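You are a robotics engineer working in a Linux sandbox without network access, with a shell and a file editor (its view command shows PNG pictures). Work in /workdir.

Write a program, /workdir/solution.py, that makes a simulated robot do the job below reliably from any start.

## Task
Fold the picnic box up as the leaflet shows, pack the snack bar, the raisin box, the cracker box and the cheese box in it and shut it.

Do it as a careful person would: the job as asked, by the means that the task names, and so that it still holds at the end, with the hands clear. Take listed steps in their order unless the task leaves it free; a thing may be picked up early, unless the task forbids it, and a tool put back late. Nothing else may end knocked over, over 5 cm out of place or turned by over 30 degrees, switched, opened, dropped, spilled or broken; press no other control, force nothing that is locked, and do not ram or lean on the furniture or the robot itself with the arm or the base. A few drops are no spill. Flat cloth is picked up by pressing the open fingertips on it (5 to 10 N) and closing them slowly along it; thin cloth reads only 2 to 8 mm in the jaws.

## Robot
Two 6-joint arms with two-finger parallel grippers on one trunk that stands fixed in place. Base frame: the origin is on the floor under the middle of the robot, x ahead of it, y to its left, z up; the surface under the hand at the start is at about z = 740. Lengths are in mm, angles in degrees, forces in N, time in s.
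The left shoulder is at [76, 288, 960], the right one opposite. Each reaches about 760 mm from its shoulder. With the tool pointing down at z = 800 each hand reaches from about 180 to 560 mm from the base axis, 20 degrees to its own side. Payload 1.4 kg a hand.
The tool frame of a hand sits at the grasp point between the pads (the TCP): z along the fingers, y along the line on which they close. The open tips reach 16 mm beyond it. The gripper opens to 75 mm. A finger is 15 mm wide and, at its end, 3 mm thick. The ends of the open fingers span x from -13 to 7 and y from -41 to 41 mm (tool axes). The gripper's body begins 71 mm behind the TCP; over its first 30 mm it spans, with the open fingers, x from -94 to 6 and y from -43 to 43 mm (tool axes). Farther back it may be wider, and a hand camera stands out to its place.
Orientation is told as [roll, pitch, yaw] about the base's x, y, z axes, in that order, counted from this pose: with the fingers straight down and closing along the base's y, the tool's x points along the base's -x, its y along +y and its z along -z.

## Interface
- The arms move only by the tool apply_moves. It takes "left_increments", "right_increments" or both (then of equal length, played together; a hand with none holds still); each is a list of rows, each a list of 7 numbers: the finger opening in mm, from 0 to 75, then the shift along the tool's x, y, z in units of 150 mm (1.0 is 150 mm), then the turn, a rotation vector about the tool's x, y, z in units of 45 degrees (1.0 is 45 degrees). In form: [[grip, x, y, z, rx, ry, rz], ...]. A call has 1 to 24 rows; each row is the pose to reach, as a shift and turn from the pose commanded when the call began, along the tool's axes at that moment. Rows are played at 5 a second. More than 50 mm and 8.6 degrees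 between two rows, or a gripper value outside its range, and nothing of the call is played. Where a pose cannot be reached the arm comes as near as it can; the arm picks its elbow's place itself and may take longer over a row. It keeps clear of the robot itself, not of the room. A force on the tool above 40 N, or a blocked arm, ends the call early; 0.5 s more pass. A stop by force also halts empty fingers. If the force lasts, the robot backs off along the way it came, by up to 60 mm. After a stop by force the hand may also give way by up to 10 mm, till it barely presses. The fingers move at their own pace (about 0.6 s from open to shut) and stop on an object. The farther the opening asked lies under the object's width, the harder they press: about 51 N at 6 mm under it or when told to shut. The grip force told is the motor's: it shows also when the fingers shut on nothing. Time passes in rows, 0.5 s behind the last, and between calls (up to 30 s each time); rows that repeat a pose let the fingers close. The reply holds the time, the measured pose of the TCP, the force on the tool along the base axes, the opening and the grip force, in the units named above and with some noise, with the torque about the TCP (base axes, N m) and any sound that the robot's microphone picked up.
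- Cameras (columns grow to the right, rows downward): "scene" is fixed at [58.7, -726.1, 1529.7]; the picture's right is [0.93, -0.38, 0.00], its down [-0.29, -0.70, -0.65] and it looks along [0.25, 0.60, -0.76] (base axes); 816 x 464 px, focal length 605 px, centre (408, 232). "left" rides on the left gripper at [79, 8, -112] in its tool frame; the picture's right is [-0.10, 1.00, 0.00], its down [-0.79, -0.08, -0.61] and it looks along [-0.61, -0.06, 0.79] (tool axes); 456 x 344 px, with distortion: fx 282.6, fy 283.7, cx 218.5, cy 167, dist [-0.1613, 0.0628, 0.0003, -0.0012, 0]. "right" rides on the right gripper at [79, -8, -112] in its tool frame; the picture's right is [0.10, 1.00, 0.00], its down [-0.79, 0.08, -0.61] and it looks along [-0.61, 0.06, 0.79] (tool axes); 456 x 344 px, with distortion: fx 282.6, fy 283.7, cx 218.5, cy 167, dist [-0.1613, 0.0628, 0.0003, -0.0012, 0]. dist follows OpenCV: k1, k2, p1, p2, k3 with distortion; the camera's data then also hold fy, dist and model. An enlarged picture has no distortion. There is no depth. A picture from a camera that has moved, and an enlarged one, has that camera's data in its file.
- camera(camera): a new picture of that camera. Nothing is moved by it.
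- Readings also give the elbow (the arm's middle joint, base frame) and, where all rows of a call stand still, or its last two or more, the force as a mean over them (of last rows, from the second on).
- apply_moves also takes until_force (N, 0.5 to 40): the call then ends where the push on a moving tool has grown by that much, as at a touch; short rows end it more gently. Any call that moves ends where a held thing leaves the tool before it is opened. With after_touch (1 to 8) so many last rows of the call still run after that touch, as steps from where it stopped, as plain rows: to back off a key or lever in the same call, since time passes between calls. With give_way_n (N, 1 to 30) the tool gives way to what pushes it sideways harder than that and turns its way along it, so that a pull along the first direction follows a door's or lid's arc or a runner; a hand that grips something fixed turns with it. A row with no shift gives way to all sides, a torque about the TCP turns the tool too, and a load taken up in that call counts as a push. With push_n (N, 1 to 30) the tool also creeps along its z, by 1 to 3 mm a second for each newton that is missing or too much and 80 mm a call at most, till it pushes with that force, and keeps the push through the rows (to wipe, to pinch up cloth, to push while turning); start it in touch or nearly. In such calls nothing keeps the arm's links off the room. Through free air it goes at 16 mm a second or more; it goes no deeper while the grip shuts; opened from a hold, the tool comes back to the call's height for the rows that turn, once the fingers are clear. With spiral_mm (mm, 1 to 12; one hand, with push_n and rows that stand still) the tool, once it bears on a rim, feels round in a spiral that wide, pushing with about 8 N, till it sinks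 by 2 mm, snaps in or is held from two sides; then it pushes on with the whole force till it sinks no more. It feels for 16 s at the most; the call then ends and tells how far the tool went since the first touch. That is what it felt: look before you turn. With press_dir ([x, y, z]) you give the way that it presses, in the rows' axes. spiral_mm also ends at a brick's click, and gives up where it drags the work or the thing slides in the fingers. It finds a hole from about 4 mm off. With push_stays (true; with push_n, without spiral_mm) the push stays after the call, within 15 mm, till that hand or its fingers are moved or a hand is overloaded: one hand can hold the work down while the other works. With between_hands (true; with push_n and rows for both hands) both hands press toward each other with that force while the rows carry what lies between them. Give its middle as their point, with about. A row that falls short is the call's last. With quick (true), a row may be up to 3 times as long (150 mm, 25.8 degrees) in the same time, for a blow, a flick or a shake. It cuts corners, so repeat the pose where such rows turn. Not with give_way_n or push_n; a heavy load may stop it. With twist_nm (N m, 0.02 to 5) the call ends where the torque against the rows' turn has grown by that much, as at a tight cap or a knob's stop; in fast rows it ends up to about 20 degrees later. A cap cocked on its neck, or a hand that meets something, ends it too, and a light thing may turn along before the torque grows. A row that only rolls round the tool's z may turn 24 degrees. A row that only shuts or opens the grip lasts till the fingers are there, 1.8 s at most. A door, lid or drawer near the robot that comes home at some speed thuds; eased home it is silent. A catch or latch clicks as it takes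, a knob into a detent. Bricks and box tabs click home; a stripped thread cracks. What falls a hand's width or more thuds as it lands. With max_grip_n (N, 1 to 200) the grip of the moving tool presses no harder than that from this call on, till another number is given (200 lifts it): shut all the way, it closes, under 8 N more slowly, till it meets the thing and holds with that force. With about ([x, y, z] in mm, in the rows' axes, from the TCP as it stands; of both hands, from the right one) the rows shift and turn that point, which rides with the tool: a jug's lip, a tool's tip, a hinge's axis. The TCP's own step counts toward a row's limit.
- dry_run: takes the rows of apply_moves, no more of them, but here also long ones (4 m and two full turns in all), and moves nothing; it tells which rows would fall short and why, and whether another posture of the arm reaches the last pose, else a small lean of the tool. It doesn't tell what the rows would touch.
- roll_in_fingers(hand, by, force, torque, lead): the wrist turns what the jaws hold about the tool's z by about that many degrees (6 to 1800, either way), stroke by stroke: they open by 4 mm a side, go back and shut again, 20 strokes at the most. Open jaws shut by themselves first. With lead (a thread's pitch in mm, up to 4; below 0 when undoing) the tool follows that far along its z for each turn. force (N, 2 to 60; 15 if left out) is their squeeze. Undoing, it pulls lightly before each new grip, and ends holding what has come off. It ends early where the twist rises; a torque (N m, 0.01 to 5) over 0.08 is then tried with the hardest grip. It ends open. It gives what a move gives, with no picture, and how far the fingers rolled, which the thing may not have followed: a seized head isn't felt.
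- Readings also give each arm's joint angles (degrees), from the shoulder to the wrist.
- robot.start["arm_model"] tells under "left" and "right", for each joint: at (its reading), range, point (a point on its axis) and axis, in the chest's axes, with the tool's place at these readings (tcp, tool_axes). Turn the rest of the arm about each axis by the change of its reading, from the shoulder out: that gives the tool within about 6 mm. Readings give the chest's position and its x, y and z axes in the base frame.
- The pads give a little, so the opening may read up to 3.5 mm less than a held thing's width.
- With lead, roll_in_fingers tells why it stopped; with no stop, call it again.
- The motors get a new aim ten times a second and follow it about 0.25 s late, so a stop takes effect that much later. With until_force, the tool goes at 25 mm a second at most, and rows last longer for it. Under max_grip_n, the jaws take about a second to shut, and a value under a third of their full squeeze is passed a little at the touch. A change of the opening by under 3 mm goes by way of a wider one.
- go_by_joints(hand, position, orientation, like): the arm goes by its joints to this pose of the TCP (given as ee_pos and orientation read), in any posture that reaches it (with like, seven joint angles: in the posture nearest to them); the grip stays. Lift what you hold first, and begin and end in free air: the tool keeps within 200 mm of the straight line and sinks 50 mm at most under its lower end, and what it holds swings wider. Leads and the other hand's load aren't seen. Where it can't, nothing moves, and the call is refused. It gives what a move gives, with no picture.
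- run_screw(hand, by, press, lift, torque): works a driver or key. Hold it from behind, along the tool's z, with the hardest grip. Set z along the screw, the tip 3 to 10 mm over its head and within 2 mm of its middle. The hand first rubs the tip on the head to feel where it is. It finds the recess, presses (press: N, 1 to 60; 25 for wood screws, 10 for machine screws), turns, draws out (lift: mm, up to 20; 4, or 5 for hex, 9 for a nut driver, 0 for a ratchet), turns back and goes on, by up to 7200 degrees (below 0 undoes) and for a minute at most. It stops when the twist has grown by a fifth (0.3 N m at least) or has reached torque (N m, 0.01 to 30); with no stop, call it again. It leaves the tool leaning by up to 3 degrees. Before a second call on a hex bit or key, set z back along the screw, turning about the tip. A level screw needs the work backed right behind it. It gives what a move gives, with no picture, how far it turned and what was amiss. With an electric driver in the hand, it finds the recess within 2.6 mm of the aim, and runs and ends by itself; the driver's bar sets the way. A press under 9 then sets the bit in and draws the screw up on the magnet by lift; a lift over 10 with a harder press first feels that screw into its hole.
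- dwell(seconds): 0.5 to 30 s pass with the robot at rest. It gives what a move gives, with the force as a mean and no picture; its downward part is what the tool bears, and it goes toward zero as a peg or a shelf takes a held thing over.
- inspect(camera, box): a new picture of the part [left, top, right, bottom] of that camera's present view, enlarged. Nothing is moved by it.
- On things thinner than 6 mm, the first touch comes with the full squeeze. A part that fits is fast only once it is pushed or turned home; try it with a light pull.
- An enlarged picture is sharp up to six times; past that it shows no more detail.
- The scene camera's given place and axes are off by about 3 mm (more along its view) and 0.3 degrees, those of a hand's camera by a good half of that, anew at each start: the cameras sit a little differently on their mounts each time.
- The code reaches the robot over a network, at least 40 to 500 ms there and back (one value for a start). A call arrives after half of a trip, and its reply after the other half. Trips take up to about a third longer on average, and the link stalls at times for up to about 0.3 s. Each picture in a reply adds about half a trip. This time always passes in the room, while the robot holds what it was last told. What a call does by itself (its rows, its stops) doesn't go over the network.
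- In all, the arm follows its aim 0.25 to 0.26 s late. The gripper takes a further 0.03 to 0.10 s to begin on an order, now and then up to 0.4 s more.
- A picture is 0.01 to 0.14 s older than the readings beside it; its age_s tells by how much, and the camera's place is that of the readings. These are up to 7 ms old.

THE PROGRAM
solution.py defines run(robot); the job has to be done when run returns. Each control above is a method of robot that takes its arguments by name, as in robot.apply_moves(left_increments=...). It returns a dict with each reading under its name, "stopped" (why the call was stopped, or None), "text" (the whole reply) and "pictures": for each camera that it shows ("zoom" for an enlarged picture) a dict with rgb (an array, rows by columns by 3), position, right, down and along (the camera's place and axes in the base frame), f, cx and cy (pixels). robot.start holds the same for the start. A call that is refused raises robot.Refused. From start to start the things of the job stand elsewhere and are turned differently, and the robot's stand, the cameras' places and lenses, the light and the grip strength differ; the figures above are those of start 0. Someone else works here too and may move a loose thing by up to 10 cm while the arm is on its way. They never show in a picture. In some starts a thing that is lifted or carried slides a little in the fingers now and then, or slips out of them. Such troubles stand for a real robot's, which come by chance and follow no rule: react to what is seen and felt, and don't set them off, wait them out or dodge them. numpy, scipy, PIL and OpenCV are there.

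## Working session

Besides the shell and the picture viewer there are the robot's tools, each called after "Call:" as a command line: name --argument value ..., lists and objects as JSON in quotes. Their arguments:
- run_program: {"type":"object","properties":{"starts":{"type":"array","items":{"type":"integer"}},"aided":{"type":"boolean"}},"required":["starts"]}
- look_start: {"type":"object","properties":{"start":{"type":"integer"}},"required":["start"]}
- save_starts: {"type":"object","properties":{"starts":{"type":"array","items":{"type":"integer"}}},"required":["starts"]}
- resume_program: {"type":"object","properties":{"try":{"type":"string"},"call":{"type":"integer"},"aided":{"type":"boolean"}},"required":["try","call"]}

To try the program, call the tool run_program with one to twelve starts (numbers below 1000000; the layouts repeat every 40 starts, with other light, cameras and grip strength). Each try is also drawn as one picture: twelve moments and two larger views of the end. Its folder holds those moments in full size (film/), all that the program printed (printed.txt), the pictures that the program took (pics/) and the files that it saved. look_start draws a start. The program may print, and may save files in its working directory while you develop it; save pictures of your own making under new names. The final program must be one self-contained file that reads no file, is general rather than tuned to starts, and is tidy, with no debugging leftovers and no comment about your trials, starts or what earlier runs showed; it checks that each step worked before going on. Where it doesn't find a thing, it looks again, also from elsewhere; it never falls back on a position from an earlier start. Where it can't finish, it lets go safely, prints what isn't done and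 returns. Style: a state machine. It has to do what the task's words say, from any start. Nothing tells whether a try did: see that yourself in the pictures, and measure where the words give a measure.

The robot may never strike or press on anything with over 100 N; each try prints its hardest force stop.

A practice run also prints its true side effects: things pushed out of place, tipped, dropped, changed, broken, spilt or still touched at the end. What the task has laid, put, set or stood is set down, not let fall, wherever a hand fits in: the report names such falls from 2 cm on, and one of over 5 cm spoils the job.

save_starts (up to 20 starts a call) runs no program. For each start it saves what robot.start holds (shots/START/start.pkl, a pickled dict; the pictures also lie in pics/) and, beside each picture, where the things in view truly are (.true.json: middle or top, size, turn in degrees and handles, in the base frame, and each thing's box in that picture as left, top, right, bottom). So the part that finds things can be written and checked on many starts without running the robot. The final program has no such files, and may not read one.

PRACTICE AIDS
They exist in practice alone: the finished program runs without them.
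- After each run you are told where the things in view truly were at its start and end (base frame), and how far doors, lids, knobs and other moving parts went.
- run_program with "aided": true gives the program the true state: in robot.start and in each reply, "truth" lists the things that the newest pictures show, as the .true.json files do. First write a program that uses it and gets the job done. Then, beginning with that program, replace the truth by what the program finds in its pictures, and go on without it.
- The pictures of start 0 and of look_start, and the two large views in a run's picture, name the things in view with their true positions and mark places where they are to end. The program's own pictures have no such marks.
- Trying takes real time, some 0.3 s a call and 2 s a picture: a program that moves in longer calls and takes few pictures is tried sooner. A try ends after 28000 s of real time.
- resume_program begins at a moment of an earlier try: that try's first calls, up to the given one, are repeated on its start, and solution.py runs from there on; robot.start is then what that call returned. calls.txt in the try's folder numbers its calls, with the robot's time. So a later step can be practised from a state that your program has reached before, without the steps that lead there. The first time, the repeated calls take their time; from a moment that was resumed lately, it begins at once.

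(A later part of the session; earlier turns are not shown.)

```bash
cd /workdir; cat src/job.py
```

```text
def tool_axes(box, side, out, front=0.0, camera=180.0):
    """Tool axes for a hand whose wrist leans outward and toward the box's front by these angles.

    The camera lies toward the front at 180 degrees and outward at 90."""
    up = box.way(-np.tan(np.radians(front)), side * np.tan(np.radians(out)), 1)
    return axes(-up, box.way(np.cos(np.radians(camera)), side * np.sin(np.radians(camera)), 0))


def tip_at(point, R, grip=0.0, finger=None):
    """The pose that puts the fingers' end at a point; with a direction for finger, the end of the finger on that side."""
    across = 0.0 if finger is None else np.sign(R[:, 1] @ finger) * grip / 2
    return Pose(point - R @ vec(-1.5, across, 16), R, grip)


def shifted(pose, shift):
    return pose._replace(p=pose.p + shift)


def pushing(pose, force):
    return pose._replace(push=force)


def bulge(R, normal, height):
    """How far the shut fingers stand out beyond their tip along a normal, up to this height above the tip."""
    corners = np.array([(x, y, 0) for x in (5.5, -5.5) for y in (-3, 3)]) @ R.T
    edges = np.array([(x, y, -1) for x in (0, -1) for y in (-0.15, 0.15)]) @ R.T
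    return (np.vstack([corners, corners + edges * height / edges[:, 2:]]) @ normal).max()


def ear_axes(box, side, end, angle, fold):
    """For an ear of the back wall (end 1) or front wall (end -1): the ways up its hinge, out to its end, and of its folding."""
    radial, normal = box.way(end * cos(angle), 0, sin(angle)), box.way(-end * sin(angle), 0, cos(angle))
    outward = box.way(0, side, 0)
    return radial, cos(fold) * outward + sin(fold) * normal, cos(fold) * normal - sin(fold) * outward


def square(turn):
    return 90 * round(turn / 90)


def blend(x, table):
    """The row of a table for this value of its first column."""
    table = np.array(table, float)
    return [np.interp(x, table[:, 0], column) for column in table.T[1:]]


class Job(Rig):
    """The state machine: each state is a method that returns the name of the next."""

    WORK_X = 400.0

    def __init__(self, robot):
        super().__init__(robot)
        self.worker = self.hands[0]

    def note(self, *words, **more):
        pass

    # ---- seeing

    def measure(self, views, *folds, reach=12.0):
        """Bring the box's pose and these folds up to date from pictures."""
        box = self.box.copy()
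        for name in folds:
            tries = []
            for angle in self.box.folds.get(name, 0.0) + np.arange(-80, 41, 5.0):
                box.folds[name] = angle
                tries.append((sum(agreement(v, box) for v in views) - 2 * abs(angle - self.box.folds.get(name, 0.0)), angle))
            box.folds[name] = max(t for t in tries if t[1] > -6)[1]
        box, doubt, count = fit_box(views, box, folds, reach)
        self.note("measure", count, {k: round(v, 1) for k, v in doubt.items()}, views=views, box=box)
        self.box = box

    def view_pose(self, hand, u, v, out, front, camera, distance):
        """A pose from which the hand's camera looks at a point of the table, given in the base's axes from the box's middle."""
        R = tool_axes(Box(0, 0, 0), hand.side, out, front, camera)
        eye = vec(self.box.x + u, self.box.y + hand.side * v, TABLE) - distance * R @ vec(-0.37, 0, 0.93)
        return Pose(eye - R @ hand.eye, R, 75.0)

    def survey(self):
        """Find the blank."""
        self.travel({hand: self.rest_pose(hand, 75.0) for hand in self.hands})
        scene = self.look(None)
        self.box = fit_box([scene], search_box([scene], Box(360, 0, 0), 200, 42)[0])[0]
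        return "calibrate"

    def calibrate(self):
        """Look at the blank from several postures and learn the errors of both arms from it."""
        scene = self.look(None, False)
        sightings = [(None, None, scene, *place_camera(scene, self.box, vec(15, 15, 15, 2, 2, 2)))]
        for view in ((0, 90, 12, 0, 90, 330), (-60, 130, 20, 25, 110, 275), (10, 160, 5, 0, 140, 290),
                     (110, 130, 20, 0, 180, 260), (70, 110, 42, 0, 180, 295), (150, 120, 15, 30, 170, 280)):
            goals = {}
            for hand in self.hands:
                for away in (0, 40, 80, 120):
                    pose = self.view_pose(hand, view[0] + away, *view[1:])
                    q = self.reach(hand, pose, 8)
                    if q is not None and (self.room(hand, q, 75)[[0, 2, 5]] > (75, 50, 30)).all():
                        goals[hand] = pose
                        break
            self.travel(goals)
            self.wait(0.5)
            for hand in goals:
                seen = self.look(hand, False)
                found = place_camera(seen, self.box, vec(15, 15, 15, 5, 5, 5))
                if found:
                    sightings.append((hand, hand.reading_of(seen), seen, *found))
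        self.box, self.scene_error, worst = calibrate(sightings, self.hands, self.box)
        self.note("calibrated", len(sightings), worst)
        return "clear_table"

    # ---- moving snacks

    def ease(self, hand, pose):
        """The least of the margins that the arm has in this pose, in mm or degrees; below zero it won't do."""
        q = self.reach(hand, pose, 2)
        if q is None:
            return -99
        balls, room = hand.balls(q, pose.grip), self.room(hand, q, pose.grip)
        body, fingers = balls[6:33], balls[33:]
        return min((body[:, 2] - body[:, 3]).min() - TABLE - 12, card_gaps(body, self.box).min() - 10, card_gaps(fingers, self.box).min() + 12,
                   room[2] - 42, room[4] - 1, room[5] - 20, np.minimum(q - hand.arm.lo, hand.arm.hi - q).min() - 2, (q[2] - hand.arm.lo[2]) / 5)

    def choose_grasp(self, snack, goals, turns, leans, shares):
        """The hand, the grasp and the goal that suit best for taking a snack to one of these goals, and how well."""
        hand = self.hands[int(snack.y < 0)]
        grasps = [(abs(turn - square(turn)) / 4 + snack.width(turn) / 15 + leans.index(lean) / 2 + 12 * abs(share), turn, lean, share * snack.width(turn + 90))
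                  for turn in turns for lean in leans for share in shares if snack.width(turn) < 58]
        best = (-60, None, None, None)
        for cost, turn, lean, near in sorted(grasps):
            if 20 - cost <= best[0]:
                break
            take = min(12, self.ease(hand, snack.grasp(turn, lean, near, 32))) - cost
            for rank, goal in enumerate(goals):
                if take + 8 - rank / 10 <= best[0]:
                    break
                score = take + min(8, self.ease(hand, goal.grasp(square(turn), lean, near, 10))) - rank / 10
                if score > best[0]:
                    best = (score, hand, (turn, lean, near), goal)
        return best

    def pick(self, hand, snack, grasp):
        pose = snack.grasp(*grasp, 32)
        above = shifted(pose, 22 * EZ - 35 * pose.R[:, 2])
        self.snacks[snack.name] = snack
        self.travel({hand: above})
        self.true_up(hand)
        del self.snacks[snack.name]
        self.move({hand: [shifted(pose, -20 * pose.R[:, 2]), pose]}, 11)
        self.set_grip(hand, 0, max_grip_n=6 if snack.name == "snack bar" else 14)
        self.note("picked", snack.name, grasp, self.reading[hand.name + "_opening"])
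        pose = pose._replace(grip=0)
        held = snack.put(snack.x, snack.y, snack.yaw + grasp[0] - square(grasp[0]), snack.level).balls()
        hand.load = np.c_[(held[:, :3] - pose.p) @ pose.R, held[:, 3]]
        self.move({hand: [shifted(pose, 26 * EZ)]}, 13)

    def place(self, hand, goal, grasp, height):
        pose = goal.grasp(square(grasp[0]), *grasp[1:], 12)
        shut = pose._replace(grip=0)
        self.travel({hand: shifted(shut, height * EZ)})
        self.true_up(hand)
        self.move({hand: [shifted(shut, 10 * EZ), shifted(shut, 4 * EZ), shifted(shut, -1 * EZ)]}, 14)
        self.note("placed", self.reading[hand.name + "_opening"])
        self.set_grip(hand, pose.grip, max_grip_n=200)
        hand.load = hand.load[:0]
        self.move({hand: [shifted(pose, (height + 30) * EZ)]}, 16)
        self.snacks[goal.name] = goal

    def park(self, snack):
        side = np.sign(snack.y)
        spots = [snack.put(x, side * 460, side * yaw + flip) for x in (500, 385, 440, 570, 320) for yaw in (15, -15, 45, -40) for flip in (0, 180)]
        others = [other.balls() for other in self.snacks.values()]
        spots = [spot for spot in spots if all(gap(spot.balls(), balls) > 40 for balls in others)]
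        score, hand, grasp, goal = self.choose_grasp(snack, spots, [t + skew for t in (0, 90, 180, 270) for skew in (0, 20, -20)], (20, 35, 0, 47, -15, -28), (0, 0.25, -0.25))
        self.note("park", snack.name, score, grasp, vec(goal.x, goal.y, goal.yaw))
        self.worker = hand
        self.pick(hand, snack, grasp)
        self.place(hand, goal, grasp, 26)

    def clear_table(self):
        self.find_snacks()
        for name in sorted(self.snacks, key=lambda name: self.snacks[name].x):
            if np.abs(self.snacks[name].balls()[:, 1]).min() < 425:
                self.park(self.snacks.pop(name))
        return "square_up"

    def pack(self):
        self.find_snacks()
        first, second = sorted(("cheese box", "cracker box"), key=lambda name: self.snacks[name].x)
        for name, u, v, turn, leans in (("snack bar", -27, 0, 90, (8,)), (first, 24, 0, 0, (40,)), (second, 24, -52, 0, (40,)), ("raisin box", 24, 52, 0, (40,))):
            snack = self.snacks.pop(name)
            slots = [snack.put(*self.box.at(u, v, 0)[:2], self.box.yaw + turn + flip, TABLE + BOARD) for flip in (0, 180)]
            score, hand, grasp, goal = self.choose_grasp(snack, slots, (0, 180, 20, -20, 160, 200), leans, (0.15 * (turn == 0),))
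            self.note("pack", name, score, grasp)
            self.worker = hand
            self.travel({self.other(hand): self.rest_pose(self.other(hand))})
            self.pick(hand, snack, grasp)
            self.place(hand, goal, grasp, 80)
        return "first_wing"

    # ---- holding and sliding

    def hold_pose(self, hand, place, z, box=None):
        u, v, grip, out, front = place
        box = box or self.box
        R = tool_axes(box, hand.side, out, front, 90)
        return tip_at(box.at(u, hand.side * v, BOARD + z + abs(R[2, 1]) * grip / 2), R, grip)

    def fits(self, hand, pose, box=None):
        """Whether the arm can take this pose, with its wrist clear of the box."""
        q = self.reach(hand, pose)
        return (q is not None and (self.room(hand, q, pose.grip)[[2, 5]] > (50, 20)).all()
                and card_gaps(hand.balls(q)[6:20], box or self.box).min() > 22)

    def hold(self, hand, place, beside=None, force=25.0):
        """Press the box to the table with the fingertips, while the other hand goes to a pose beside it."""
        while place[4] > -10 and not self.fits(hand, self.hold_pose(hand, place, 0)):
            place = (*place[:4], place[4] - 5)
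        self.travel({hand: self.hold_pose(hand, place, 14), **({self.other(hand): beside} if beside else {})})
        self.true_up(hand)
        pose = self.hold_pose(hand, place, -1)
        self.move({hand: [pose, pushing(pose, -0.6 * force * EZ)]}, 4)
        self.move({hand: [pushing(pose, -np.clip(1.6 * force - self.force(hand)[2], 0, 1.4 * force) * EZ)]})

    def let_go(self, *hands):
        poses = {hand: pushing(hand.pose(), np.zeros(3)) for hand in hands}
        self.move({hand: [pose, shifted(pose, 18 * EZ)] for hand, pose in poses.items()}, 9)

    def touch(self, hand, pose):
        """Set the fingers on the table, which is where they should be in this pose, and learn their true height from it."""
        self.move({hand: [shifted(pose, -2 * EZ), pushing(shifted(pose, -2 * EZ), -9 * EZ)]}, 4)
        off = (self.force(hand)[2] - 9) / 2.5 - 2
        hand.errors[8] -= off
        hand.goal = shifted(hand.pose(), -off * EZ)
        self.note("touch", off)

    def slide(self, x, y, yaw, places, near=18.0):
        """Slide the box over the table with a fingertip of each hand pressed on it."""
        def between(k):
            return Box(*(vec(self.box.x, self.box.y, self.box.yaw) * (1 - k) + vec(x, y, yaw) * k), self.box.folds)

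        def pose(hand, place, k, z):
            return self.hold_pose(hand, (*place[:2], 0, 10, place[2]), z, between(k))

        for _ in range(4):
            if np.hypot(self.box.x - x, self.box.y - y) < near and abs(self.box.yaw - yaw) < near / 3.5:
                return
            chosen = {hand: next((p for p in places if all(self.fits(hand, pose(hand, p, k, 0), between(k)) for k in (0, 1))), None) for hand in self.hands}
            if None in chosen.values():
                raise Trouble("the box is out of reach")
            self.travel({hand: pose(hand, p, 0, 14) for hand, p in chosen.items()})
            self.move({hand: [pose(hand, p, 0, -1), pushing(pose(hand, p, 0, -1), -10 * EZ)] for hand, p in chosen.items()}, 4)
            self.note("pressed")
            pull = {hand: pose(hand, p, 1, 0).p - pose(hand, p, 0, 0).p for hand, p in chosen.items()}
            self.move({hand: [pushing(pose(hand, p, k, -1), 11 * pull[hand] / (np.linalg.norm(pull[hand]) + 5) - 10 * EZ) for k in np.linspace(0, 1, 5)]
                       for hand, p in chosen.items()}, 7)
            self.note("slid")
            self.let_go(*self.hands)
            self.box = between(1)
            self.locate()
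        raise Trouble("the box does not slide")

    def locate(self, *folds):
        """Look at the box from both sides."""
        goals = {}
        for hand in self.hands:
            poses = [self.view_pose(hand, u, v, 15, front, 100, 300) for u, v, front in ((-30, 110, 0), (-50, 130, 8), (-50, 150, 18), (-20, 200, 0))]
            goals[hand] = max(poses, key=lambda pose: min(45, *self.room(hand, self.reach(hand, pose, 999), 75)[1:3] - (0, 10)))
        self.travel(goals)
        views = [self.look(hand) for hand in self.hands]
        self.box = search_box(views, self.box, 130, 36)[0]
        self.measure(views, *folds)

    def square_up(self):
        self.worker = self.hands[int(self.box.yaw < 0)]
        self.slide(np.clip(self.box.x + 15, 300, 345), -40 * self.worker.side, 18 * self.worker.side, ((0, 140, 0), (45, 140, 0), (-30, 140, 10), (100, 135, 0), (-40, 120, 25), (170, 110, 0)))
        return "raise_back"

    # ---- folding

    def edge_pose(self, hand, end, lift, gap=0.0, z=0.0, push=0.0, down=0.0):
        """One finger pad beside the free edge of a back ear (end 1) or front ear (end -1) that is lifted by so much."""
        point = self.box.at(end * 91, hand.side * (105 + np.sqrt(62.2 ** 2 - lift ** 2) + gap), lift + z + 0.3)
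        pose = tip_at(point, tool_axes(self.box, hand.side, 4), 66.0, self.box.way(0, hand.side, 0))
        return pushing(pose, self.box.way(0, -hand.side * push, -lift / 62.2 * push - down))

    def pry(self, hand, end):
        """Lift the edge of a flat ear by the friction of one finger pad, far enough for it to stay off the table."""
< truncated lines 291-409 >
...elf.front_rest = self.box.folds["front"]
        return "first_ears"

    def rim_pose(self, hand, angle, grip=0.0, lift=0.0, down=0.0):
        """The fingers astride the top of the front wall, with that wall at this angle."""
        radial, outward = self.box.way(-cos(angle), 0, sin(angle)), self.box.way(0, hand.side, 0)
        R = axes(-cos(28) * radial - sin(28) * outward, outward)
        return pushing(tip_at(self.box.at(-66.5, hand.side * 58, BOARD / 2 + lift) + 38 * radial, R, grip), -down * EZ)

    def take_rim(self, hand, beside):
        """Hold the box by its front wall, while the other hand goes to a pose beside it."""
        pose = self.rim_pose(hand, self.box.folds["front"], 36)
        self.travel({hand: shifted(pose, -48 * pose.R[:, 2]), self.other(hand): beside})
        self.true_up(hand)
        self.move({hand: [pose]}, 12)
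        self.set_grip(hand, 0)
        felt = self.felt_pose(hand)
        self.rim_at = self.box.local(felt.p + 16 * felt.R[:, 2])[1]
        self.box.folds["front"] = max(84, self.box.folds["front"])
        self.move({hand: [self.rim_pose(hand, self.box.folds["front"], down=10)]})
        self.note("rim", self.reading[hand.name + "_opening"])

    def follow_rim(self, hand):
        """Bring the box's pose up to date from the hand that holds its front wall."""
        felt, told = self.felt_pose(hand), self.rim_pose(hand, self.box.folds["front"])
        turn = felt.R[:, 1] * np.sign(felt.R[:, 1] @ self.box.way(1, 0, 0))
        box = Box(self.box.x, self.box.y, np.degrees(np.arctan2(turn[1], turn[0])), self.box.folds)
        grasp = self.box.local(told.p + 16 * told.R[:, 2])
        box.x, box.y = (felt.p + 16 * felt.R[:, 2] - box.way(grasp[0], self.rim_at, 0))[:2]
        self.note("follow", vec(box.x, box.y, box.yaw))
        self.box = box

    def leave_rim(self, hand):
        pose = self.rim_pose(hand, self.front_rest)
        self.box.folds["front"] = self.front_rest
        self.move({hand: [pose]})
        self.set_grip(hand, 30)
        self.move({hand: [shifted(pose, -48 * pose.R[:, 2])._replace(grip=30)]})

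    def ear_pose(self, hand, end, angle, force=0.0, clear=0.0):
        """The shut fingers behind an ear of the upright back wall (end 1) or front wall (end -1), with that ear at this angle."""
        lean = blend(angle, ((0, 55, 28, 88), (60, 50, 26, 84), (150, 47, 28, 75))) if end > 0 else blend(angle, ((0, 25, 0, 145), (40, 25, 3, 180), (90, 25, 12, 180)))
        R = tool_axes(self.box, hand.side, *lean)
        radial, along, normal = ear_axes(self.box, hand.side, end, self.box.folds["back" if end > 0 else "front"], angle)
        point = self.box.at(end * 66.5, hand.side * 105, BOARD / 2) + 36 * radial + 43 * along
        return pushing(tip_at(point - (bulge(R, normal, 13 if end > 0 else 19) + 1.5 + clear) * normal, R), force * normal)

    def fold_ears(self, hand):
        self.worker = hand
        for end, name in ((-1, " front ear"), (1, " back ear")):
            first = self.ear_pose(hand, end, 0, 0, 10)
            beside = shifted(first, self.box.way(0, hand.side * 50, 25))
            if end < 0:
                self.take_rim(self.other(hand), beside)
            else:
                self.travel({hand: beside})
            self.move({hand: [first, self.ear_pose(hand, end, 0)]}, 14)
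            for part in np.array_split(np.arange(8, 145, 8), 2):
                self.move({hand: [self.ear_pose(hand, end, a, min(a / 8, 3)) for a in part]})
                self.note("ear", part[-1])
            self.wait(3)
            self.note("creased")
            self.box.folds[hand.name + name] = 83
            last = self.ear_pose(hand, end, 70)
            self.move({hand: [self.ear_pose(hand, end, a) for a in (125, 105, 85, 70)] + [shifted(last, self.box.way(0, hand.side * 45, 35))]})
            self.note("ear in")

    def first_ears(self):
        self.fold_ears(self.hands[0])
        self.leave_rim(self.hands[1])
        return "second_ears"

    def second_ears(self):
        self.fold_ears(self.hands[1])
        return "first_side"

    def rise_pose(self, hand, angle, radius=None):
        """The shut fingers under a side wall that stands at this angle."""
        radius = radius or np.interp(angle, (20, 50), (116, 108))
        normal = self.box.way(0, -hand.side * sin(angle), cos(angle))
        point = self.box.at(-22, hand.side * (108.2 + radius * cos(angle)), BOARD / 2 + radius * sin(angle)) - 4.5 * normal
        return pushing(tip_at(point, tool_axes(self.box, hand.side, *blend(angle, ((20, 50, 0), (70, 45, 14))))), np.clip(angle / 10 - 1, 0, 2) * normal)

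    def roll_pose(self, hand, angle):
        """One finger on the inner wall, which is rolled over by this angle, the other outside the outer wall.

        It first presses close to the wall's top, so that the outer crease takes most of the fold and later drives the tabs in."""
        radius, top, lean, force = blend(angle, ((0, 42, 0, 45, 2.5), (30, 34, 27, 45, 4), (60, 24, 54, 45, 6), (90, 16, 82, 42, 9), (112, 16, 98, 36, 10),
                                                 (126, 31, 98, 22, 6), (140, 45, 98, 8, 3), (155, 52, 95, 2, 1), (166, 52, 82, 0, 0), (180, 52, 72, 0, 0)))
        way, normal = vec(-sin(angle), cos(angle)), vec(-cos(angle), -sin(angle))
        inner = vec(108.2 - 6.9 * sin(top), 64.6 + 6.9 * cos(top)) + radius * way - np.interp(angle, (0, 90), (4.5, 1.5)) * normal
        grip = (110.5 - inner[0]) / cos(lean) if angle >= 105 else np.interp(angle, (5, 40, 105), (0, 55, 33))
        pose = tip_at(self.box.at(-22, hand.side * inner[0], inner[1]), tool_axes(self.box, hand.side, lean, 17), grip, self.box.way(0, -hand.side, 0))
        return pushing(pose, force * self.box.way(0, hand.side * normal[0], normal[1]))

    def fold_side(self, hand):
        self.worker, holder = hand, self.other(hand)
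        angle, lift = (84, 30) if hand.side < 0 else (88, 24)
        outside = self.rise_pose(hand, 4, 155)
        self.travel({hand: shifted(outside, 25 * EZ)})
        self.measure([self.look(hand)])
        self.move({hand: [self.rise_pose(hand, 4, 150)], holder: [self.rim_pose(holder, angle, lift=lift)]}, 8)
        self.note("lifted")
        self.move({hand: [self.rise_pose(hand, 4.5, 120), self.rise_pose(hand, 12, 120)]}, 10)
        self.note("in")
        self.move({hand: [self.rise_pose(hand, a, 120) for a in (13, 14, 15)],
                   holder: [self.rim_pose(holder, angle, lift=6), self.rim_pose(holder, angle), self.rim_pose(holder, angle, down=10)]}, 6)
        self.note("under")
        self.follow_rim(holder)
        self.move({hand: [self.rise_pose(hand, 16)], holder: [self.rim_pose(holder, angle, down=10)]})
        self.move({hand: [self.rise_pose(hand, a) for a in np.arange(18, 55, 6)]})
        self.note("half")
        self.move({hand: [self.rise_pose(hand, a) for a in np.arange(60, 91, 6)]})
        self.follow_rim(holder)
        self.box.folds["front"] = 88
        self.move({hand: [self.rise_pose(hand, 90)], holder: [self.rim_pose(holder, 88, down=12)]})
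        self.note("upright")
        return "roll_side"

    def seat_tabs(self, hand):
        """Squeeze the rolled wall shut, ease it back so that its tabs find their slots, and press them home; True if they click."""
        home, self.clicks = self.roll_pose(hand, 180)._replace(grip=0), 0
        self.move({hand: [pushing(self.roll_pose(hand, a), 3 * EZ)._replace(grip=0) for a in (162, 171, 180)]})
        for opening in (10.2, 9.6, 10.8):
            self.move({hand: [pushing(shifted(home, 2 * EZ), self.box.way(0, hand.side * 5, 0))] * 3})
            self.tab(hand)
            felt = self.felt_pose(hand)
            middle = self.box.local(felt.p + 16 * felt.R[:, 2])[1]
            self.move({hand: [pushing(shifted(home, (2 - 7 * k) * EZ), self.box.way(0, hand.side * min(5, 10 - 10 * k), 0))._replace(grip=opening) for k in np.linspace(0, 1, 10)]})
            self.tab(hand)
            if self.clicks:
                break
        top = tip_at(self.box.at(-22, middle - 1.5 * hand.side, 67), tool_axes(self.box, hand.side, 0, 17))
        self.move({hand: [shifted(home, -5 * EZ)._replace(grip=18), shifted(home, 66 * EZ)._replace(grip=18), shifted(top, 10 * EZ), shifted(top, 10 * EZ)]}, 16)
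        self.tab(hand)
        self.move({hand: [top, pushing(top, -22 * EZ)]}, 5)
        self.note("pressed")
        self.tab(hand)
        self.move({hand: [top, shifted(top, 30 * EZ)]}, 14)
        return self.clicks > 0

    def roll_side(self):
        hand, holder = self.worker, self.other(self.worker)
        self.move({hand: [self.roll_pose(hand, a) for a in range(6, 115, 6)]})
        self.wait(2)
        self.note("held")
        self.move({hand: [self.roll_pose(hand, a) for a in range(120, 157, 6)]})
        self.tab(hand)
        if not self.seat_tabs(hand):
            raise Trouble("the tabs do not click")
        self.box.folds.update({hand.name + name: 90 for name in (" outer", " top", " inner", " front ear", " back ear")})
        self.note("rolled")
        self.follow_rim(holder)
        self.front_rest = 88
        self.leave_rim(holder)
        self.box.folds["back"] = 86
        return "second_side" if hand.side < 0 else "pack"

    def first_side(self):
        return self.fold_side(self.hands[1])

    def second_side(self):
        self.take_rim(self.hands[1], shifted(self.rise_pose(self.hands[0], 4, 155), 25 * EZ))
        return self.fold_side(self.hands[0])

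    # ---- the lid

    def tuck_pose(self, hand, lid, tuck, grip=0.0, down=0.0):
        """The fingers astride the end of the tuck flap, with the lid and the flap at these angles."""
        point, R = self.box.folded({"lid": lid, "tuck": tuck}).on("tuck", 293, hand.side * 62)
        radial, outward = R[:, 0], hand.side * R[:, 1]
        return pushing(tip_at(point, axes(-cos(55) * radial - sin(55) * outward, outward), grip), -down * EZ)

    def wing_pose(self, hand, angle, clear=0.0):
        """One finger on the outside of a wing that is folded by this angle, the other behind the lid."""
        hinge, R = self.box.on("lid", 211, hand.side * 96.5)
        up, outward, inside = R[:, 0], hand.side * R[:, 1], R[:, 2]
        normal = cos(angle) * inside - sin(angle) * outward
        point = hinge + 42 * (cos(angle) * outward + sin(angle) * inside) - (1.5 + 3 * max(cos(angle), 0) + 2 * sin(angle) + clear) * normal
        grip = (point - hinge) @ inside + np.interp(angle, (90, 125), (6, 1.5)) if angle > 90 else 48
        pose = tip_at(point, axes(-cos(25) * outward - sin(25) * up, -up), grip, inside)
        return pushing(pose, np.interp(angle, (0, 20, 100, 140), (0, 3, 3, 0)) * normal)

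    def fold_wing(self, hand):
        self.worker, holder = hand, self.other(hand)
        folds = self.box.folds
        astride = self.tuck_pose(holder, folds.get("lid", 0), folds.get("tuck", 0), 64)
        first = self.wing_pose(hand, 0, 22)
        self.travel({holder: shifted(astride, -50 * astride.R[:, 2]), hand: shifted(first, -45 * first.R[:, 2])})
        self.move({holder: [astride]}, 14)
        self.set_grip(holder, 0)
        folds.update({"lid": 0, "tuck": 0})
        self.move({holder: [self.tuck_pose(holder, 0, 0, down=6)], hand: [first]})
        self.note("tuck held", self.reading[holder.name + "_opening"])
        for part in np.array_split(np.arange(0, 161, 8), 2):
            self.move({hand: [self.wing_pose(hand, a) for a in part]})
            self.note("wing", part[-1], self.reading[hand.name + "_opening"])
        self.wait(3)
        self.note("creased")
        last = pushing(self.wing_pose(hand, 80), np.zeros(3))
        self.move({hand: [self.wing_pose(hand, a) for a in (140, 120, 100)] + [last, shifted(last, -45 * last.R[:, 2])]})
        folds[hand.name + " wing"] = 90
        self.note("wing in")

    def leave_tuck(self, hand, tuck):
        pose = self.tuck_pose(hand, 0, tuck, 40)
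        self.move({hand: [pose._replace(grip=0)]})
        self.set_grip(hand, 40)
        self.move({hand: [shifted(pose, -55 * pose.R[:, 2])]})
        self.box.folds["tuck"] = tuck
        self.note("left tuck")

    def first_wing(self):
        self.fold_wing(self.hands[1])
        self.leave_tuck(self.hands[0], 0)
        return "second_wing"

    def second_wing(self):
        hand, holder = self.hands
        self.fold_wing(hand)
        self.travel({hand: self.rest_pose(hand)})
        self.worker = holder
        self.move({holder: [self.tuck_pose(holder, -a / 25, a, down=5) for a in range(10, 91, 10)] + [self.tuck_pose(holder, -4, 95, down=5)]})
        self.wait(3)
        self.note("tuck creased")
        self.move({holder: [self.tuck_pose(holder, 0, a, down=3) for a in (80, 65)]})
        self.leave_tuck(holder, 52)
        return "shut_lid"

    def corner_pose(self, hand, lid, tuck, radius, lean, down=0.0):
        """One finger on the tuck flap and the other on the lid, both from outside, with these at these angles."""
        box = self.box.folded({"lid": lid, "tuck": tuck})
        R = tool_axes(box, hand.side, np.interp(lid, (10, 60), (34, 15)), lean, 90)
        front, (corner, axes_of_lid) = box.on("tuck", 259 + radius, hand.side * 20, -1.5)[0], box.on("lid", 259, 0, 0)
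        across = R[:, 1] * np.sign(R[:, 1] @ box.way(1, 0, 0))
        grip = np.clip((corner - front) @ axes_of_lid[:, 2] / (across @ axes_of_lid[:, 2]) + np.interp(tuck, (70, 100), (12, 0)), 0, 70)
        return pushing(tip_at(front, R, grip, -across), -down * EZ)

    def lid_pose(self, hand, lid, down=0.0):
        """The hinder finger on the lid near its front, the other out of the way."""
        point = self.box.folded({"lid": lid}).on("lid", 238, hand.side * 20, -1)[0]
        return pushing(tip_at(point, tool_axes(self.box, hand.side, 15, np.interp(lid, (70, 90), (36, 24)), 90), 60, self.box.way(1, 0, 0)), -down * EZ)

    def shut_lid(self):
        hand = self.worker
        course = ((0, 0, 50, 42, 4, 0), (1, 3, 70, 42, 4, 3), (2, 10, 92, 42, 4, 5), (3, 20, 109, 38, 4, 6), (4, 38, 111, 35, 12, 4), (5, 58, 111, 32, 28, 3), (6, 76, 108, 27, 36, 3))
        self.travel({hand: shifted(self.corner_pose(hand, *course[0][1:]), 35 * EZ)})
        for k in range(7):
            self.move({hand: [self.corner_pose(hand, *blend(max(0, k - part), course)) for part in (0.75, 0.5, 0.25, 0)]}, 12)
            self.note("corner", k, self.reading[hand.name + "_opening"])
        self.move({hand: [self.lid_pose(hand, 77, 3), self.lid_pose(hand, 77, 3), self.lid_pose(hand, 86, 4), self.lid_pose(hand, 94, 4)]}, 8)
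        self.note("down")
        self.move({hand: [self.lid_pose(hand, 94, 14)]})
        self.wait(5)
        self.note("shut")
        self.move({hand: [self.lid_pose(hand, 92), self.lid_pose(hand, 85), shifted(self.lid_pose(hand, 85), 90 * EZ)]}, 12)
        self.note("off")
        self.wait(5)
        self.look(None)
        self.note("end")
        return "done"
```

```bash
cd /workdir; sed -n 288,412p src/job.py
```

```text
    def pry(self, hand, end):
        """Lift the edge of a flat ear by the friction of one finger pad, far enough for it to stay off the table."""
        def at(*args):
            return self.edge_pose(hand, end, *args)

        self.move({hand: [at(0, 18, 30), at(0, 8, 7)]}, 10)
        self.true_up(hand)
        self.touch(hand, at(0, 8))
        self.move({hand: [at(0, 8, 0, 0, 4), at(0, 0, 0, 7, 5), at(0, 0, 0, 7, 5), at(0, 0, 0, 10, 14), at(0, 0, 0, 10, 14)]}, 3)
        self.note("pry in")
        self.move({hand: [at(0, 0, 0, 10, down) for down in (11, 8, 5, 2)] + [at(z, 0, 0, 10) for z in np.linspace(2.5, 48, 19)]})
        self.note("pry top")
        self.move({hand: [at(48), at(48, 20), at(42, 28)]}, 9)

    def pry_up(self, hand, end, place):
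        ear = hand.name + (" back ear" if end > 0 else " front ear")
        self.hold(self.other(hand), place, self.edge_pose(hand, end, 0, 18, 35))
        self.measure([self.look(hand)])
        for _ in range(4):
            self.pry(hand, end)
            self.box.folds[ear] = 18
            self.measure([self.look(hand)], ear)
            if self.box.folds[ear] > 12:
                return
        raise Trouble("the %s does not come off the table" % ear)

    def twist_pose(self, hand, end, angle, fold, lift=0.0, box=None):
        """The fingers on an ear of the back wall (end 1) or the front wall (end -1), with wall and ear at these angles."""
        box = box or self.box
        slant, radius, out = (28, 38, 39) if end > 0 else (35, 42, 35)
        radial, along, _ = ear_axes(box, hand.side, end, angle, fold)
        R = axes(-cos(slant) * along - sin(slant) * radial, -end * radial)
        return tip_at(box.at(end * 66.5, hand.side * 105, BOARD / 2 + lift) + radius * radial + out * along, R)

    def pinch_ear(self, hand, end):
        """Get one finger under a pried ear, and take the ear between the pads."""
        self.twisted = (0, 55 if end > 0 else 42, 0)
        pose = self.twist_pose(hand, end, *self.twisted)
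        tip = self.box.local(pose.p + pose.R @ vec(-1.5, 0, 16))

        def lower_finger(out, z, grip):
            return tip_at(self.box.at(tip[0], tip[1] + hand.side * out, z), pose.R, grip, -EZ)

        self.travel({hand: lower_finger(62, 26, 70)})
        self.move({hand: [lower_finger(56, 8, 70)]}, 8)
        self.true_up(hand)
        self.move({hand: [lower_finger(20, 7, 70), lower_finger(10, 14, 45), lower_finger(3, tip[2] - 3, 16), pose._replace(grip=8)]}, 8)
        self.note("astride")
        self.set_grip(hand, 0)
        self.note("pinched", self.reading[hand.name + "_opening"])

    def twist(self, hand, end, stops, push=0.0):
        """Turn a wall by its ear through stops: the wall's angle, the ear's angle, the box's lift and, if it is to move, its pose."""
        path, last = [], np.r_[self.twisted, self.box.x, self.box.y, self.box.yaw]
        for stop in stops:
            stop = np.r_[stop, last[len(stop):]]
            for row in np.linspace(last, stop, int(abs(stop[0] - last[0]) / 9) + 2)[1:]:
                box = Box(*row[3:], self.box.folds)
                path.append(pushing(self.twist_pose(hand, end, *row[:3], box), push * box.way(-end * sin(row[0]), 0, cos(row[0]))))
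            last = stop
        wall = "back" if end > 0 else "front"
        box.folds.update({wall: last[0], "%s %s ear" % (hand.name, wall): last[1]})
        self.box, self.twisted = box, last[:3]
        self.move({hand: path}, 12, 5)
        self.note("twist", last[0], self.reading[hand.name + "_opening"], self.reading[hand.name + "_wrist_torque"])

    def thumb_pose(self, hand, angle, clear=0.0, force=0.0):
        """The shut fingers on the outside of the back wall, which is folded far over."""
        radial, normal = self.box.way(cos(angle), 0, sin(angle)), self.box.way(sin(angle), 0, -cos(angle))
        point = self.box.at(66.5, hand.side * 50, BOARD / 2) + 50 * radial + (4 + clear) * normal
        return pushing(tip_at(point, tool_axes(self.box, hand.side, 25, 0, 90)), -force * unit(normal + EZ))

    def leave_ear(self, hand):
        pose = hand.pose()._replace(grip=30)
        self.set_grip(hand, 30)
        self.move({hand: [shifted(pose, -45 * pose.R[:, 2]), shifted(pose, -45 * pose.R[:, 2] + 30 * EZ)]})
        self.note("left")

    def raise_back(self):
        self.pry_up(self.worker, 1, (0, 30, 60, 20, 0))
        return "crease_back"

    def crease_back(self):
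        hand, holder, s = self.worker, self.other(self.worker), self.worker.side
        self.pinch_ear(hand, 1)
        self.twist(hand, 1, ((40, 46, 0), (62, 30, 0)), push=3)
        self.let_go(holder)
        self.travel({holder: self.rest_pose(holder)})
        self.twist(hand, 1, ((84, 5, 13, 362, -47 * s, 17 * s), (96, -6, 13, 370, -50 * s, 16 * s), (120, -25, 0, 395, -62 * s, 20 * s),
                             (135, -32, 0, 410, -70 * s, 22 * s), (148, -38, 0)))
        self.travel({holder: self.thumb_pose(holder, 148, 22)})
        self.move({holder: [self.thumb_pose(holder, 148), self.thumb_pose(holder, 152, 0, 10)]}, 7)
        self.note("thumb")
        self.move({holder: [self.thumb_pose(holder, 156, 0, 18)], hand: [self.twist_pose(hand, 1, 158, -42)]})
        self.wait(5)
        self.note("creased")
        self.move({holder: [self.thumb_pose(holder, 150), self.thumb_pose(holder, 148, 30)], hand: [self.twist_pose(hand, 1, 148, -38)] * 2}, 10)
        self.travel({holder: self.rest_pose(holder)})
        self.twist(hand, 1, ((110, -17, 2, 428, -25 * s, 22 * s), (90, -14, 6, 440, 0, 22 * s)))
        self.leave_ear(hand)
        self.worker = holder
        self.locate("back", hand.name + " back ear")
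        return "raise_front"

    def raise_front(self):
        self.slide(435, 0, -20 * self.worker.side, ((0, 140, 0), (-25, 140, 0), (-25, 140, 12), (-40, 140, 20)), 26)
        self.pry_up(self.worker, -1, (12, 60, 0, 30, 14))
        return "crease_front"

    def crease_front(self):
        hand, holder = self.worker, self.other(self.worker)
        self.pinch_ear(hand, -1)
        self.twist(hand, -1, ((40, 36, 0), (90, -4, 0), (115, -17, 0), (130, -22, 0)), push=3)
        self.wait(4)
        self.twist(hand, -1, ((76, -6, 0),))
        self.let_go(holder)
        self.travel({holder: self.rest_pose(holder)})
        self.twist(hand, -1, ((76, -6, 3, 415, 0, 0),))
        self.leave_ear(hand)
        self.locate("front", "back", hand.name + " front ear")
        self.front_rest = self.box.folds["front"]
        return "first_ears"

    def rim_pose(self, hand, angle, grip=0.0, lift=0.0, down=0.0):
```

```bash
cd /workdir; cat src/base.py src/model.py src/geo.py src/hand.py
```

```text
import re
from collections import namedtuple

import cv2
import numpy as np
from scipy.spatial.transform import Rotation as Rot

DOWN = np.diag([-1.0, 1.0, -1.0])
HANDS = ("left", "right")
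EX, EY, EZ = np.eye(3)
Pose = namedtuple("Pose", "p R grip push", defaults=[np.zeros(3)])


class Trouble(Exception):
    """A step did not work out."""


def vec(*a):
    return np.array(a, float)


def cos(deg):
    return np.cos(np.radians(deg))


def sin(deg):
    return np.sin(np.radians(deg))


def unit(v):
    return np.asarray(v, float) / np.linalg.norm(v)


def rot(axis, deg):
    return cv2.Rodrigues(unit(axis) * np.radians(deg))[0]


def expm(w):
    return cv2.Rodrigues(np.asarray(w, float))[0]


def logm(R):
    return cv2.Rodrigues(R)[0].ravel()


def axes(z, x):
    """Tool axes with the fingers along z and the camera's side as near to x as can be."""
    z = unit(z)
    x = unit(x - z * (z @ np.asarray(x, float)))
    return np.column_stack([x, np.cross(z, x), z])


class Arm:
    """Kinematics of one arm, in the base frame."""

    def __init__(self, start, hand):
        m = start["arm_model"][hand]
        C, c = np.array(start["chest axes"]).T, np.array(start["chest position"])
        use = [0, 1, 3, 4, 5, 6]
        self.q0 = np.array(m["at"])[use]
        self.lo, self.hi = (np.array(m["range"])[use] + (2, -2)).T
        self.point = np.array(m["point"])[use] @ C.T + c
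        self.axis = np.array([unit(a) for a in np.array(m["axis"])[use] @ C.T])
        self.tcp = C @ m["tcp"] + c
        self.tool = Rot.from_matrix(C @ np.array(m["tool_axes"]).T).as_matrix()

    def chain(self, q):
        R, t, points, dirs = np.eye(3), np.zeros(3), [], []
        for p, a, d in zip(self.point, self.axis, np.radians(q - self.q0)):
            points.append(R @ p + t)
            dirs.append(R @ a)
            R = R @ expm(a * d)
            t = points[-1] - R @ p
        return R @ self.tcp + t, R @ self.tool, np.array(points), np.array(dirs)

    def solve(self, p, R, q=None):
        """Joint angles for a pose, and by how much they miss it (mm and degrees); at a joint's end the turn gives way."""
        q = self.q0.copy() if q is None else q.copy()
        for _ in range(40):
            p1, R1, points, dirs = self.chain(q)
            e = np.r_[p - p1, 40 * cv2.Rodrigues(R @ R1.T)[0].ravel()]
            J = np.vstack([np.cross(dirs, p1 - points).T, 40 * dirs.T])
            d = np.linalg.solve(J.T @ J + 10 * np.eye(6), J.T @ e)
            J[:, ((q <= self.lo) & (d < 0)) | ((q >= self.hi) & (d > 0))] = 0
            d = np.degrees(np.linalg.solve(J.T @ J + 10 * np.eye(6), J.T @ e))
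            if np.abs(d).max() < 0.01:
                break
            q = np.clip(q + d * min(1, 20 / np.abs(d).max()), self.lo, self.hi)
        return q, np.linalg.norm(e[:3]) + np.degrees(np.linalg.norm(e[3:]) / 40)


TABLE = 740.0
BOARD = 3.0


def blank():
    """The panels of the flat blank: name -> (parent, hinge point, outward direction, outline).

    The box frame has u from the front wall to the lid and v to the left, from the middle of the floor."""
    def both_ways(half):
        return half + [(u, -v) for u, v in half[::-1]]

    ear = [(70, 105), (127.2, 105), (124.6, 142), (111.4, 167.2), (70, 167.2)]
    wing = [(132, 96.5), (253.3, 96.5), (234, 151), (187, 151), (164, 138), (145, 123), (134.6, 108)]
    panels = {
        "floor": (None, (0, 0), (1, 0), both_ways([(-66.5, 108.2), (66.5, 108.2)])),
        "front": ("floor", (-66.5, 0), (-1, 0), both_ways([(-129, 105), (-66.5, 105)])),
        "back": ("floor", (66.5, 0), (1, 0), both_ways([(66.5, 105), (129.5, 105)])),
        "lid": ("back", (129.5, 0), (1, 0), both_ways([(129.5, 96.5), (259, 96.5)])),
        "tuck": ("lid", (259, 0), (1, 0), both_ways([(259, 92.5), (297, 92.5), (307, 88), (314, 80), (316.4, 72)])),
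    }
    for side, s in (("left", 1), ("right", -1)):
        for name, parent, v0, outline in (
            ("front ear", "front", 105, [(-u, v) for u, v in ear]),
            ("back ear", "back", 105, ear),
            ("wing", "lid", 96.5, wing),
            ("outer", "floor", 108.2, [(-68, 108.2), (68, 108.2), (68, 171.3), (-68, 171.3)]),
            ("top", side + " outer", 171.3, [(-63.5, 171.3), (63.5, 171.3), (63.5, 178.2), (-63.5, 178.2)]),
            ("inner", side + " top", 178.2, [(-63.4, 178.2), (63.4, 178.2), (60.7, 239), (-60.7, 239)]),
        ):
            panels[side + " " + name] = (parent, (0, s * v0), (0, s), [(u, s * v) for u, v in outline])
    out = {}
    for name, (parent, hinge, way, outline) in panels.items():
        outline = np.array(outline, float)
        if cv2.contourArea(outline.astype(np.float32), oriented=True) < 0:
            outline = outline[::-1]
        out[name] = (parent, vec(*hinge, BOARD / 2), vec(*way, 0), outline)
    return out


PANELS = blank()
NAMES = list(PANELS)


def within(outline, uv, margin=0.0):
    """Which of these points lie in a convex outline, grown by the margin."""
    side = np.roll(outline, -1, 0) - outline
    normal = np.c_[side[:, 1], -side[:, 0]] / np.linalg.norm(side, axis=1)[:, None]
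    return (uv @ normal.T - (outline * normal).sum(1) <= margin).all(1)


def cut_edges():
    """Points along the blank's cut edges: panel number, place and outward normal."""
    rows = []
    for i, name in enumerate(NAMES):
        outline = PANELS[name][3]
        for a, b in zip(outline, np.roll(outline, -1, 0)):
            n = max(1, round(np.linalg.norm(b - a) / 6))
            along = unit(b - a)
            rows += [(i, *(a + (b - a) * (k + 0.5) / n), along[1], -along[0]) for k in range(n)]
    rows = np.array(rows)
    u, v = np.abs(rows[:, 1:3]).T
    free = ~np.any([within(p[3], rows[:, 1:3] + 6 * rows[:, 3:5]) for p in PANELS.values()], 0)
    notch = (rows[:, 1] < -128) & (v < 13)
    tabs = (v > 238) & (u > 19) & (u < 51)
    rows = list(rows[free & ~notch & ~tabs])
    rows += [(NAMES.index("front"), -129 + 10 * np.cos(a), 10 * np.sin(a), -np.cos(a), -np.sin(a)) for a in (-1, -0.5, 0, 0.5, 1)]
    rows = np.array(rows)
    return rows[:, 0].astype(int), rows[:, 1:3], rows[:, 3:5]


EDGE_PANEL, EDGE_AT, EDGE_NORMAL = cut_edges()


class Box:
    """Where the box stands and how far each crease is folded, in degrees."""

    def __init__(self, x, y, yaw, folds=None):
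        self.x, self.y, self.yaw = x, y, yaw
        self.folds = dict(folds or {})

    def copy(self):
        return Box(self.x, self.y, self.yaw, self.folds)

    def way(self, u, v, z):
        return rot(EZ, self.yaw) @ vec(u, v, z)

    def at(self, u, v, z):
        return vec(self.x, self.y, TABLE) + self.way(u, v, z)

    def local(self, p):
        return (p - vec(self.x, self.y, TABLE)) @ rot(EZ, self.yaw)

    def folded(self, folds):
        return Box(self.x, self.y, self.yaw, {**self.folds, **folds})

    def on(self, name, u, v, z=BOARD / 2):
        """Where this point of the flat blank now is on its panel, and the panel's axes."""
        R, t = (part[NAMES.index(name)] for part in self.frames())
        return R @ vec(u, v, z) + t, R

    def frames(self):
        """For each panel the turn and shift that take its flat points to the base frame."""
        out = {None: (rot(EZ, self.yaw), vec(self.x, self.y, TABLE))}
        for name, (parent, hinge, way, _) in PANELS.items():
            R, t = out[parent]
            fold = expm(vec(way[1], -way[0], 0) * np.radians(self.folds.get(name, 0.0)))
            out[name] = (R @ fold, t + R @ (hinge - fold @ hinge))
        return np.array([out[n][0] for n in NAMES]), np.array([out[n][1] for n in NAMES])


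def hand_points(hand, grip):
    """Balls (x, y, z, radius) that cover a gripper, in its tool frame."""
    out = [(-43, 0, z, 31) for z in (-110, -135, -160)]
    out += [(79, 8 if hand == "left" else -8, -112, 20), (45, 0, -115, 8), (15, 0, -118, 8), (-80, 0, -100, 18)]
    out += [(x, y, -80, 11) for x in (-84, -55, -28, -3) for y in (-35, 0, 35)]
    for s in (-1, 1):
        for x, y, z, r in ((-1, 1, 13, 3), (0, 2, 2, 4), (-13, 2, 2, 4), (-2, 5, -15, 6), (-29, 5, -15, 6), (-4, 9, -35, 9),
                           (-25, 9, -35, 9), (-45, 9, -35, 9), (-7, 14, -58, 12), (-35, 14, -58, 12), (-62, 14, -58, 12), (-88, 14, -62, 11)):
            out.append((x, s * (y + grip / 2), z, r))
    return np.array(out, float)


def arm_balls(arm, q, hand, grip, load):
    """Balls (x, y, z, radius) that cover a whole arm at these joint angles, and the load in its fingers."""
    p, R, P, D = arm.chain(q)
    shoulder, elbow, wrist = P[1], P[2], P[3]
    along = unit(wrist - elbow)
    knee = elbow + 14 * along + 58 * np.cross(along, D[2])
    out = [np.r_[shoulder + (elbow - shoulder) * t, 36] for t in (0.2, 0.4, 0.6, 0.8)]
    out += [np.r_[elbow, 50], np.r_[knee, 45], np.r_[wrist, 44]]
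    out += [np.r_[knee + (wrist - knee) * t, 35] for t in (0.2, 0.4, 0.6, 0.8)]
    centre = p + R @ vec(-43, 0, -167)
    out += [np.r_[P[4] + unit(P[4] - centre) * d, 35] for d in (0, 25)] + [np.r_[(wrist + P[4]) / 2, 36]]
    h = np.vstack([hand_points(hand, grip), load])
    return np.vstack([out, np.column_stack([h[:, :3] @ R.T + p, h[:, 3]])])


def gap(a, b):
    return (np.linalg.norm(a[:, None, :3] - b[None, :, :3], axis=2) - a[:, None, 3] - b[None, :, 3]).min()


def stand_gap(balls):
    """Distance of these balls from the robot's own platform and mast."""
    d = np.maximum(np.abs(balls[:, :3] - vec(35, 0, 835)) - vec(120, 445, 27), 0)
    mast = np.hypot(balls[:, 0] + 40, balls[:, 1]) - 45
    return (np.minimum(np.linalg.norm(d, axis=1), mast) - balls[:, 3]).min()


def card_gaps(balls, box):
    """Distance of these balls from each panel."""
    out = []
    for R, t, name in zip(*box.frames(), NAMES):
        outline, c = PANELS[name][3], (balls[:, :3] - t) @ R
        side = np.roll(outline, -1, 0) - outline
        normal = np.c_[side[:, 1], -side[:, 0]] / np.linalg.norm(side, axis=1)[:, None]
        beside = np.maximum((c[:, :2] @ normal.T - (outline * normal).sum(1)).max(1), 0)
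        out.append((np.hypot(beside, np.maximum(np.abs(c[:, 2] - BOARD / 2) - BOARD / 2, 0)) - balls[:, 3]).min())
    return np.array(out)


def read_pose(reading, name):
    turn = Rot.from_euler("xyz", reading[name + "_orientation"], degrees=True).as_matrix()
    return np.array(reading[name + "_ee_pos"], float), turn @ DOWN


def find_tip(view, px):
    """The apex of a dark fingertip near this pixel, or None."""
    x, y = np.round(px).astype(int)
    patch = cv2.resize(view.light[y - 16:y + 20, x - 18:x + 18], None, fx=4, fy=4)
    finger, ground = np.percentile(patch[100:], 10), np.percentile(patch[:60], 25)
    if ground < 1.5 * finger + 5:
        return None
    labels = cv2.connectedComponents((patch < (finger + ground) / 2).astype(np.uint8))[1]
    mask = labels == np.bincount(labels[-1], minlength=2)[1:].argmax() + 1
    top = np.argmax(mask.sum(1) >= 12)
    if not 4 <= top < 100 or mask[top + 12].sum() > 48:
        return None
    return vec(x - 18, y - 16) + (vec(np.nonzero(mask[top:top + 10])[1].mean(), top) - 1.5) / 4


class Hand:
    """One arm with its gripper and camera, and what is known of the errors of its readings.

    The errors are: offsets of the six joints, a shift of the base, the sag of three joints, and the camera's seat."""

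    SPREAD = vec(0.7, 0.7, 0.7, 3, 3, 3, 15, 5, 4, 0.4, 0.5, 0.5, 1.5, 1.5, 1.5, 0.25, 0.25, 0.25)
    STIFFNESS = vec(220, 280, 180, 25, 17, 7)

    def __init__(self, start, name):
        self.name, self.side = name, 1 if name == "left" else -1
        self.arm = Arm(start, name)
        self.errors = np.zeros(len(self.SPREAD))
        self.aim = read_pose(start, name)
        self.q = self.arm.solve(*self.aim)[0]
        self.grip, self.goal, self.load = start[name + "_opening"], None, np.zeros((0, 4))
        view = View(start["pictures"][name])
        self.eye, self.eye_axes = (view.p - self.aim[0]) @ self.aim[1], view.R @ self.aim[1]
        self.cast = colour_cast(view.rgb)

    def true_pose(self, p, R, q, errors=None):
        """Where the tool truly is when it reads p and R, at the joint angles q."""
        e = self.errors if errors is None else errors
        p0, R0, points, dirs = self.arm.chain(q)
        masses = np.array([(points[1] + points[2]) / 2, (points[2] + points[3]) / 2, points[4], p0 + R0 @ vec(-43, 0, -130)])
        share = vec(1.4, 1.0, 0.45, 0.9) * (np.arange(6)[:, None] < vec(2, 3, 4, 6))
        lever = share @ masses - share.sum(1)[:, None] * points
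        torque = 0.0098 * (lever[:, 0] * dirs[:, 1] - lever[:, 1] * dirs[:, 0])
        dq = e[:6] + vec(0, 0, 0, 0.2, 0.15, 0.2) * np.tanh(torque / 0.05)
        dq[1:4] += (e[9:12] + vec(0.2, 1.2, 0.3)) * torque[1:4] / vec(8, 5, 1.5)
        p1, R1 = self.arm.chain(q + dq)[:2]
        return p + p1 - p0 + e[6:9], R1 @ R0.T @ R

    def command(self, p, R, q):
        """The pose to ask for so that the tool truly comes to p and R, its joint angles, and by how much they miss."""
        pc, Rc = p, R
        for _ in range(3):
            q, miss = self.arm.solve(pc, Rc, q)
            pt, Rt = self.true_pose(pc, Rc, q)
            pc, Rc = pc + p - pt, R @ Rt.T @ Rc
        return pc, Rot.from_matrix(Rc).as_matrix(), q, miss

    def pose(self):
        """The true pose that the hand is told to keep."""
        return self.goal or Pose(*self.true_pose(*self.aim, self.q), self.grip)

    def increments(self, rows):
        """The robot's rows for these rows of (joint angles, opening), whose last becomes the hand's aim."""
        (p0, R0), self.goal, out = self.aim, None, []
        for self.q, self.grip in rows:
            self.aim = p, R = self.arm.chain(self.q)[:2]
            out.append(np.r_[np.clip(self.grip, 0, 75), (p - p0) @ R0 / 150, np.degrees(logm(R0.T @ R)) / 45].tolist())
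        return out

    def strain(self, q, force):
        """By how much the joints must be told to go on for the fingertips to push with this force."""
        p, R, points, dirs = self.arm.chain(q)
        return np.degrees(np.cross(dirs, p + 16 * R[:, 2] - points) @ force / 1000 / self.STIFFNESS)

    def balls(self, q=None, grip=None):
        q = self.q if q is None else q
        balls = arm_balls(self.arm, q + self.errors[:6], self.name, self.grip if grip is None else grip, self.load)
        return balls + np.r_[self.errors[6:9] - 3 * EZ, 0]

    def reading_of(self, view):
        R = view.R.T @ self.eye_axes
        p = view.p - R @ self.eye
        return p, R, self.arm.solve(p, R, self.q)[0]

    def tip_pixels(self, view, errors):
        """Where the tips of the open fingers are to be seen."""
        tips = np.array([(4.7, -39.85, 16), (4.7, 39.85, 16)])
        return view.project(tips, self.eye_axes @ expm(np.radians(errors[15:18])), self.eye + errors[12:15])[0]

    def tips_in(self, views):
        """Where the tips of the open fingers are seen, or None."""
        found = [[find_tip(view, px) for px in self.tip_pixels(view, 0 * self.errors)] for view in views]
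        found = [pair for pair in found if all(px is not None for px in pair)]
        return np.median(found, 0) if len(found) > 1 else None

    def camera(self, reading, errors=None):
        """The true axes and place of the hand's camera at this reading."""
        e = self.errors if errors is None else errors
        p, R = self.true_pose(*reading, e)
        return self.eye_axes @ expm(np.radians(e[15:18])) @ R.T, p + R @ (self.eye + e[12:15])


def calibrate(sightings, hands, box):
    """Find both arms' errors and the box's pose from where the cameras saw themselves to be.

    A sighting is (hand or None for the scene camera, reading, view, shift and turn, weight).
    Gives the box, the scene camera's shift and turn, and the worst disagreement left."""
    n = len(Hand.SPREAD)
    spread = np.r_[Hand.SPREAD, Hand.SPREAD, 4, 4, 4, 0.3, 0.3, 0.3, 30, 30, 10]
    jitter = np.diag(vec(0.6, 0.6, 0.6, 0.2, 0.2, 0.2) ** 2)
    views = [[s[2] for s in sightings if s[0] is hand] for hand in hands]
    tips = [hand.tips_in(seen) for hand, seen in zip(hands, views)]
    roots = [np.linalg.cholesky(np.linalg.inv(np.linalg.inv(s[4]) + jitter)).T for s in sightings]

    def errors(x):
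        turn, centre, out = rot(EZ, x[-1]), box.at(0, 0, 0), []
        for (hand, reading, view, moved, _), root in zip(sightings, roots):
            if hand is None:
                R, p = view.R @ expm(np.radians(x[2 * n + 3:2 * n + 6])).T, view.p + x[2 * n:2 * n + 3]
            else:
                R, p = hand.camera(reading, x[hands.index(hand) * n:][:n])
            R, p = R @ turn, centre + turn.T @ (p - centre - vec(x[-3], x[-2], 0))
            model = np.r_[p + 150 * R[2] - view.p - 150 * view.R[2], np.degrees(cv2.Rodrigues(R.T @ view.R)[0].ravel())]
            out.append(root @ (model - moved))
        for i, hand in enumerate(hands):
            if tips[i] is not None:
                out.append((hand.tip_pixels(views[i][0], x[i * n:][:n]) - tips[i]).ravel() / 0.7)
        return np.concatenate(out)

    x = settle(errors, np.zeros(len(spread)), spread, 50, 2)[0]
    x = settle(errors, x, spread, 3, 2)[0]
    for i, hand in enumerate(hands):
        hand.errors = x[i * n:][:n]
    return Box(box.x + x[-3], box.y + x[-2], box.yaw + x[-1]), x[2 * n:2 * n + 6], np.abs(errors(x)).max()
```

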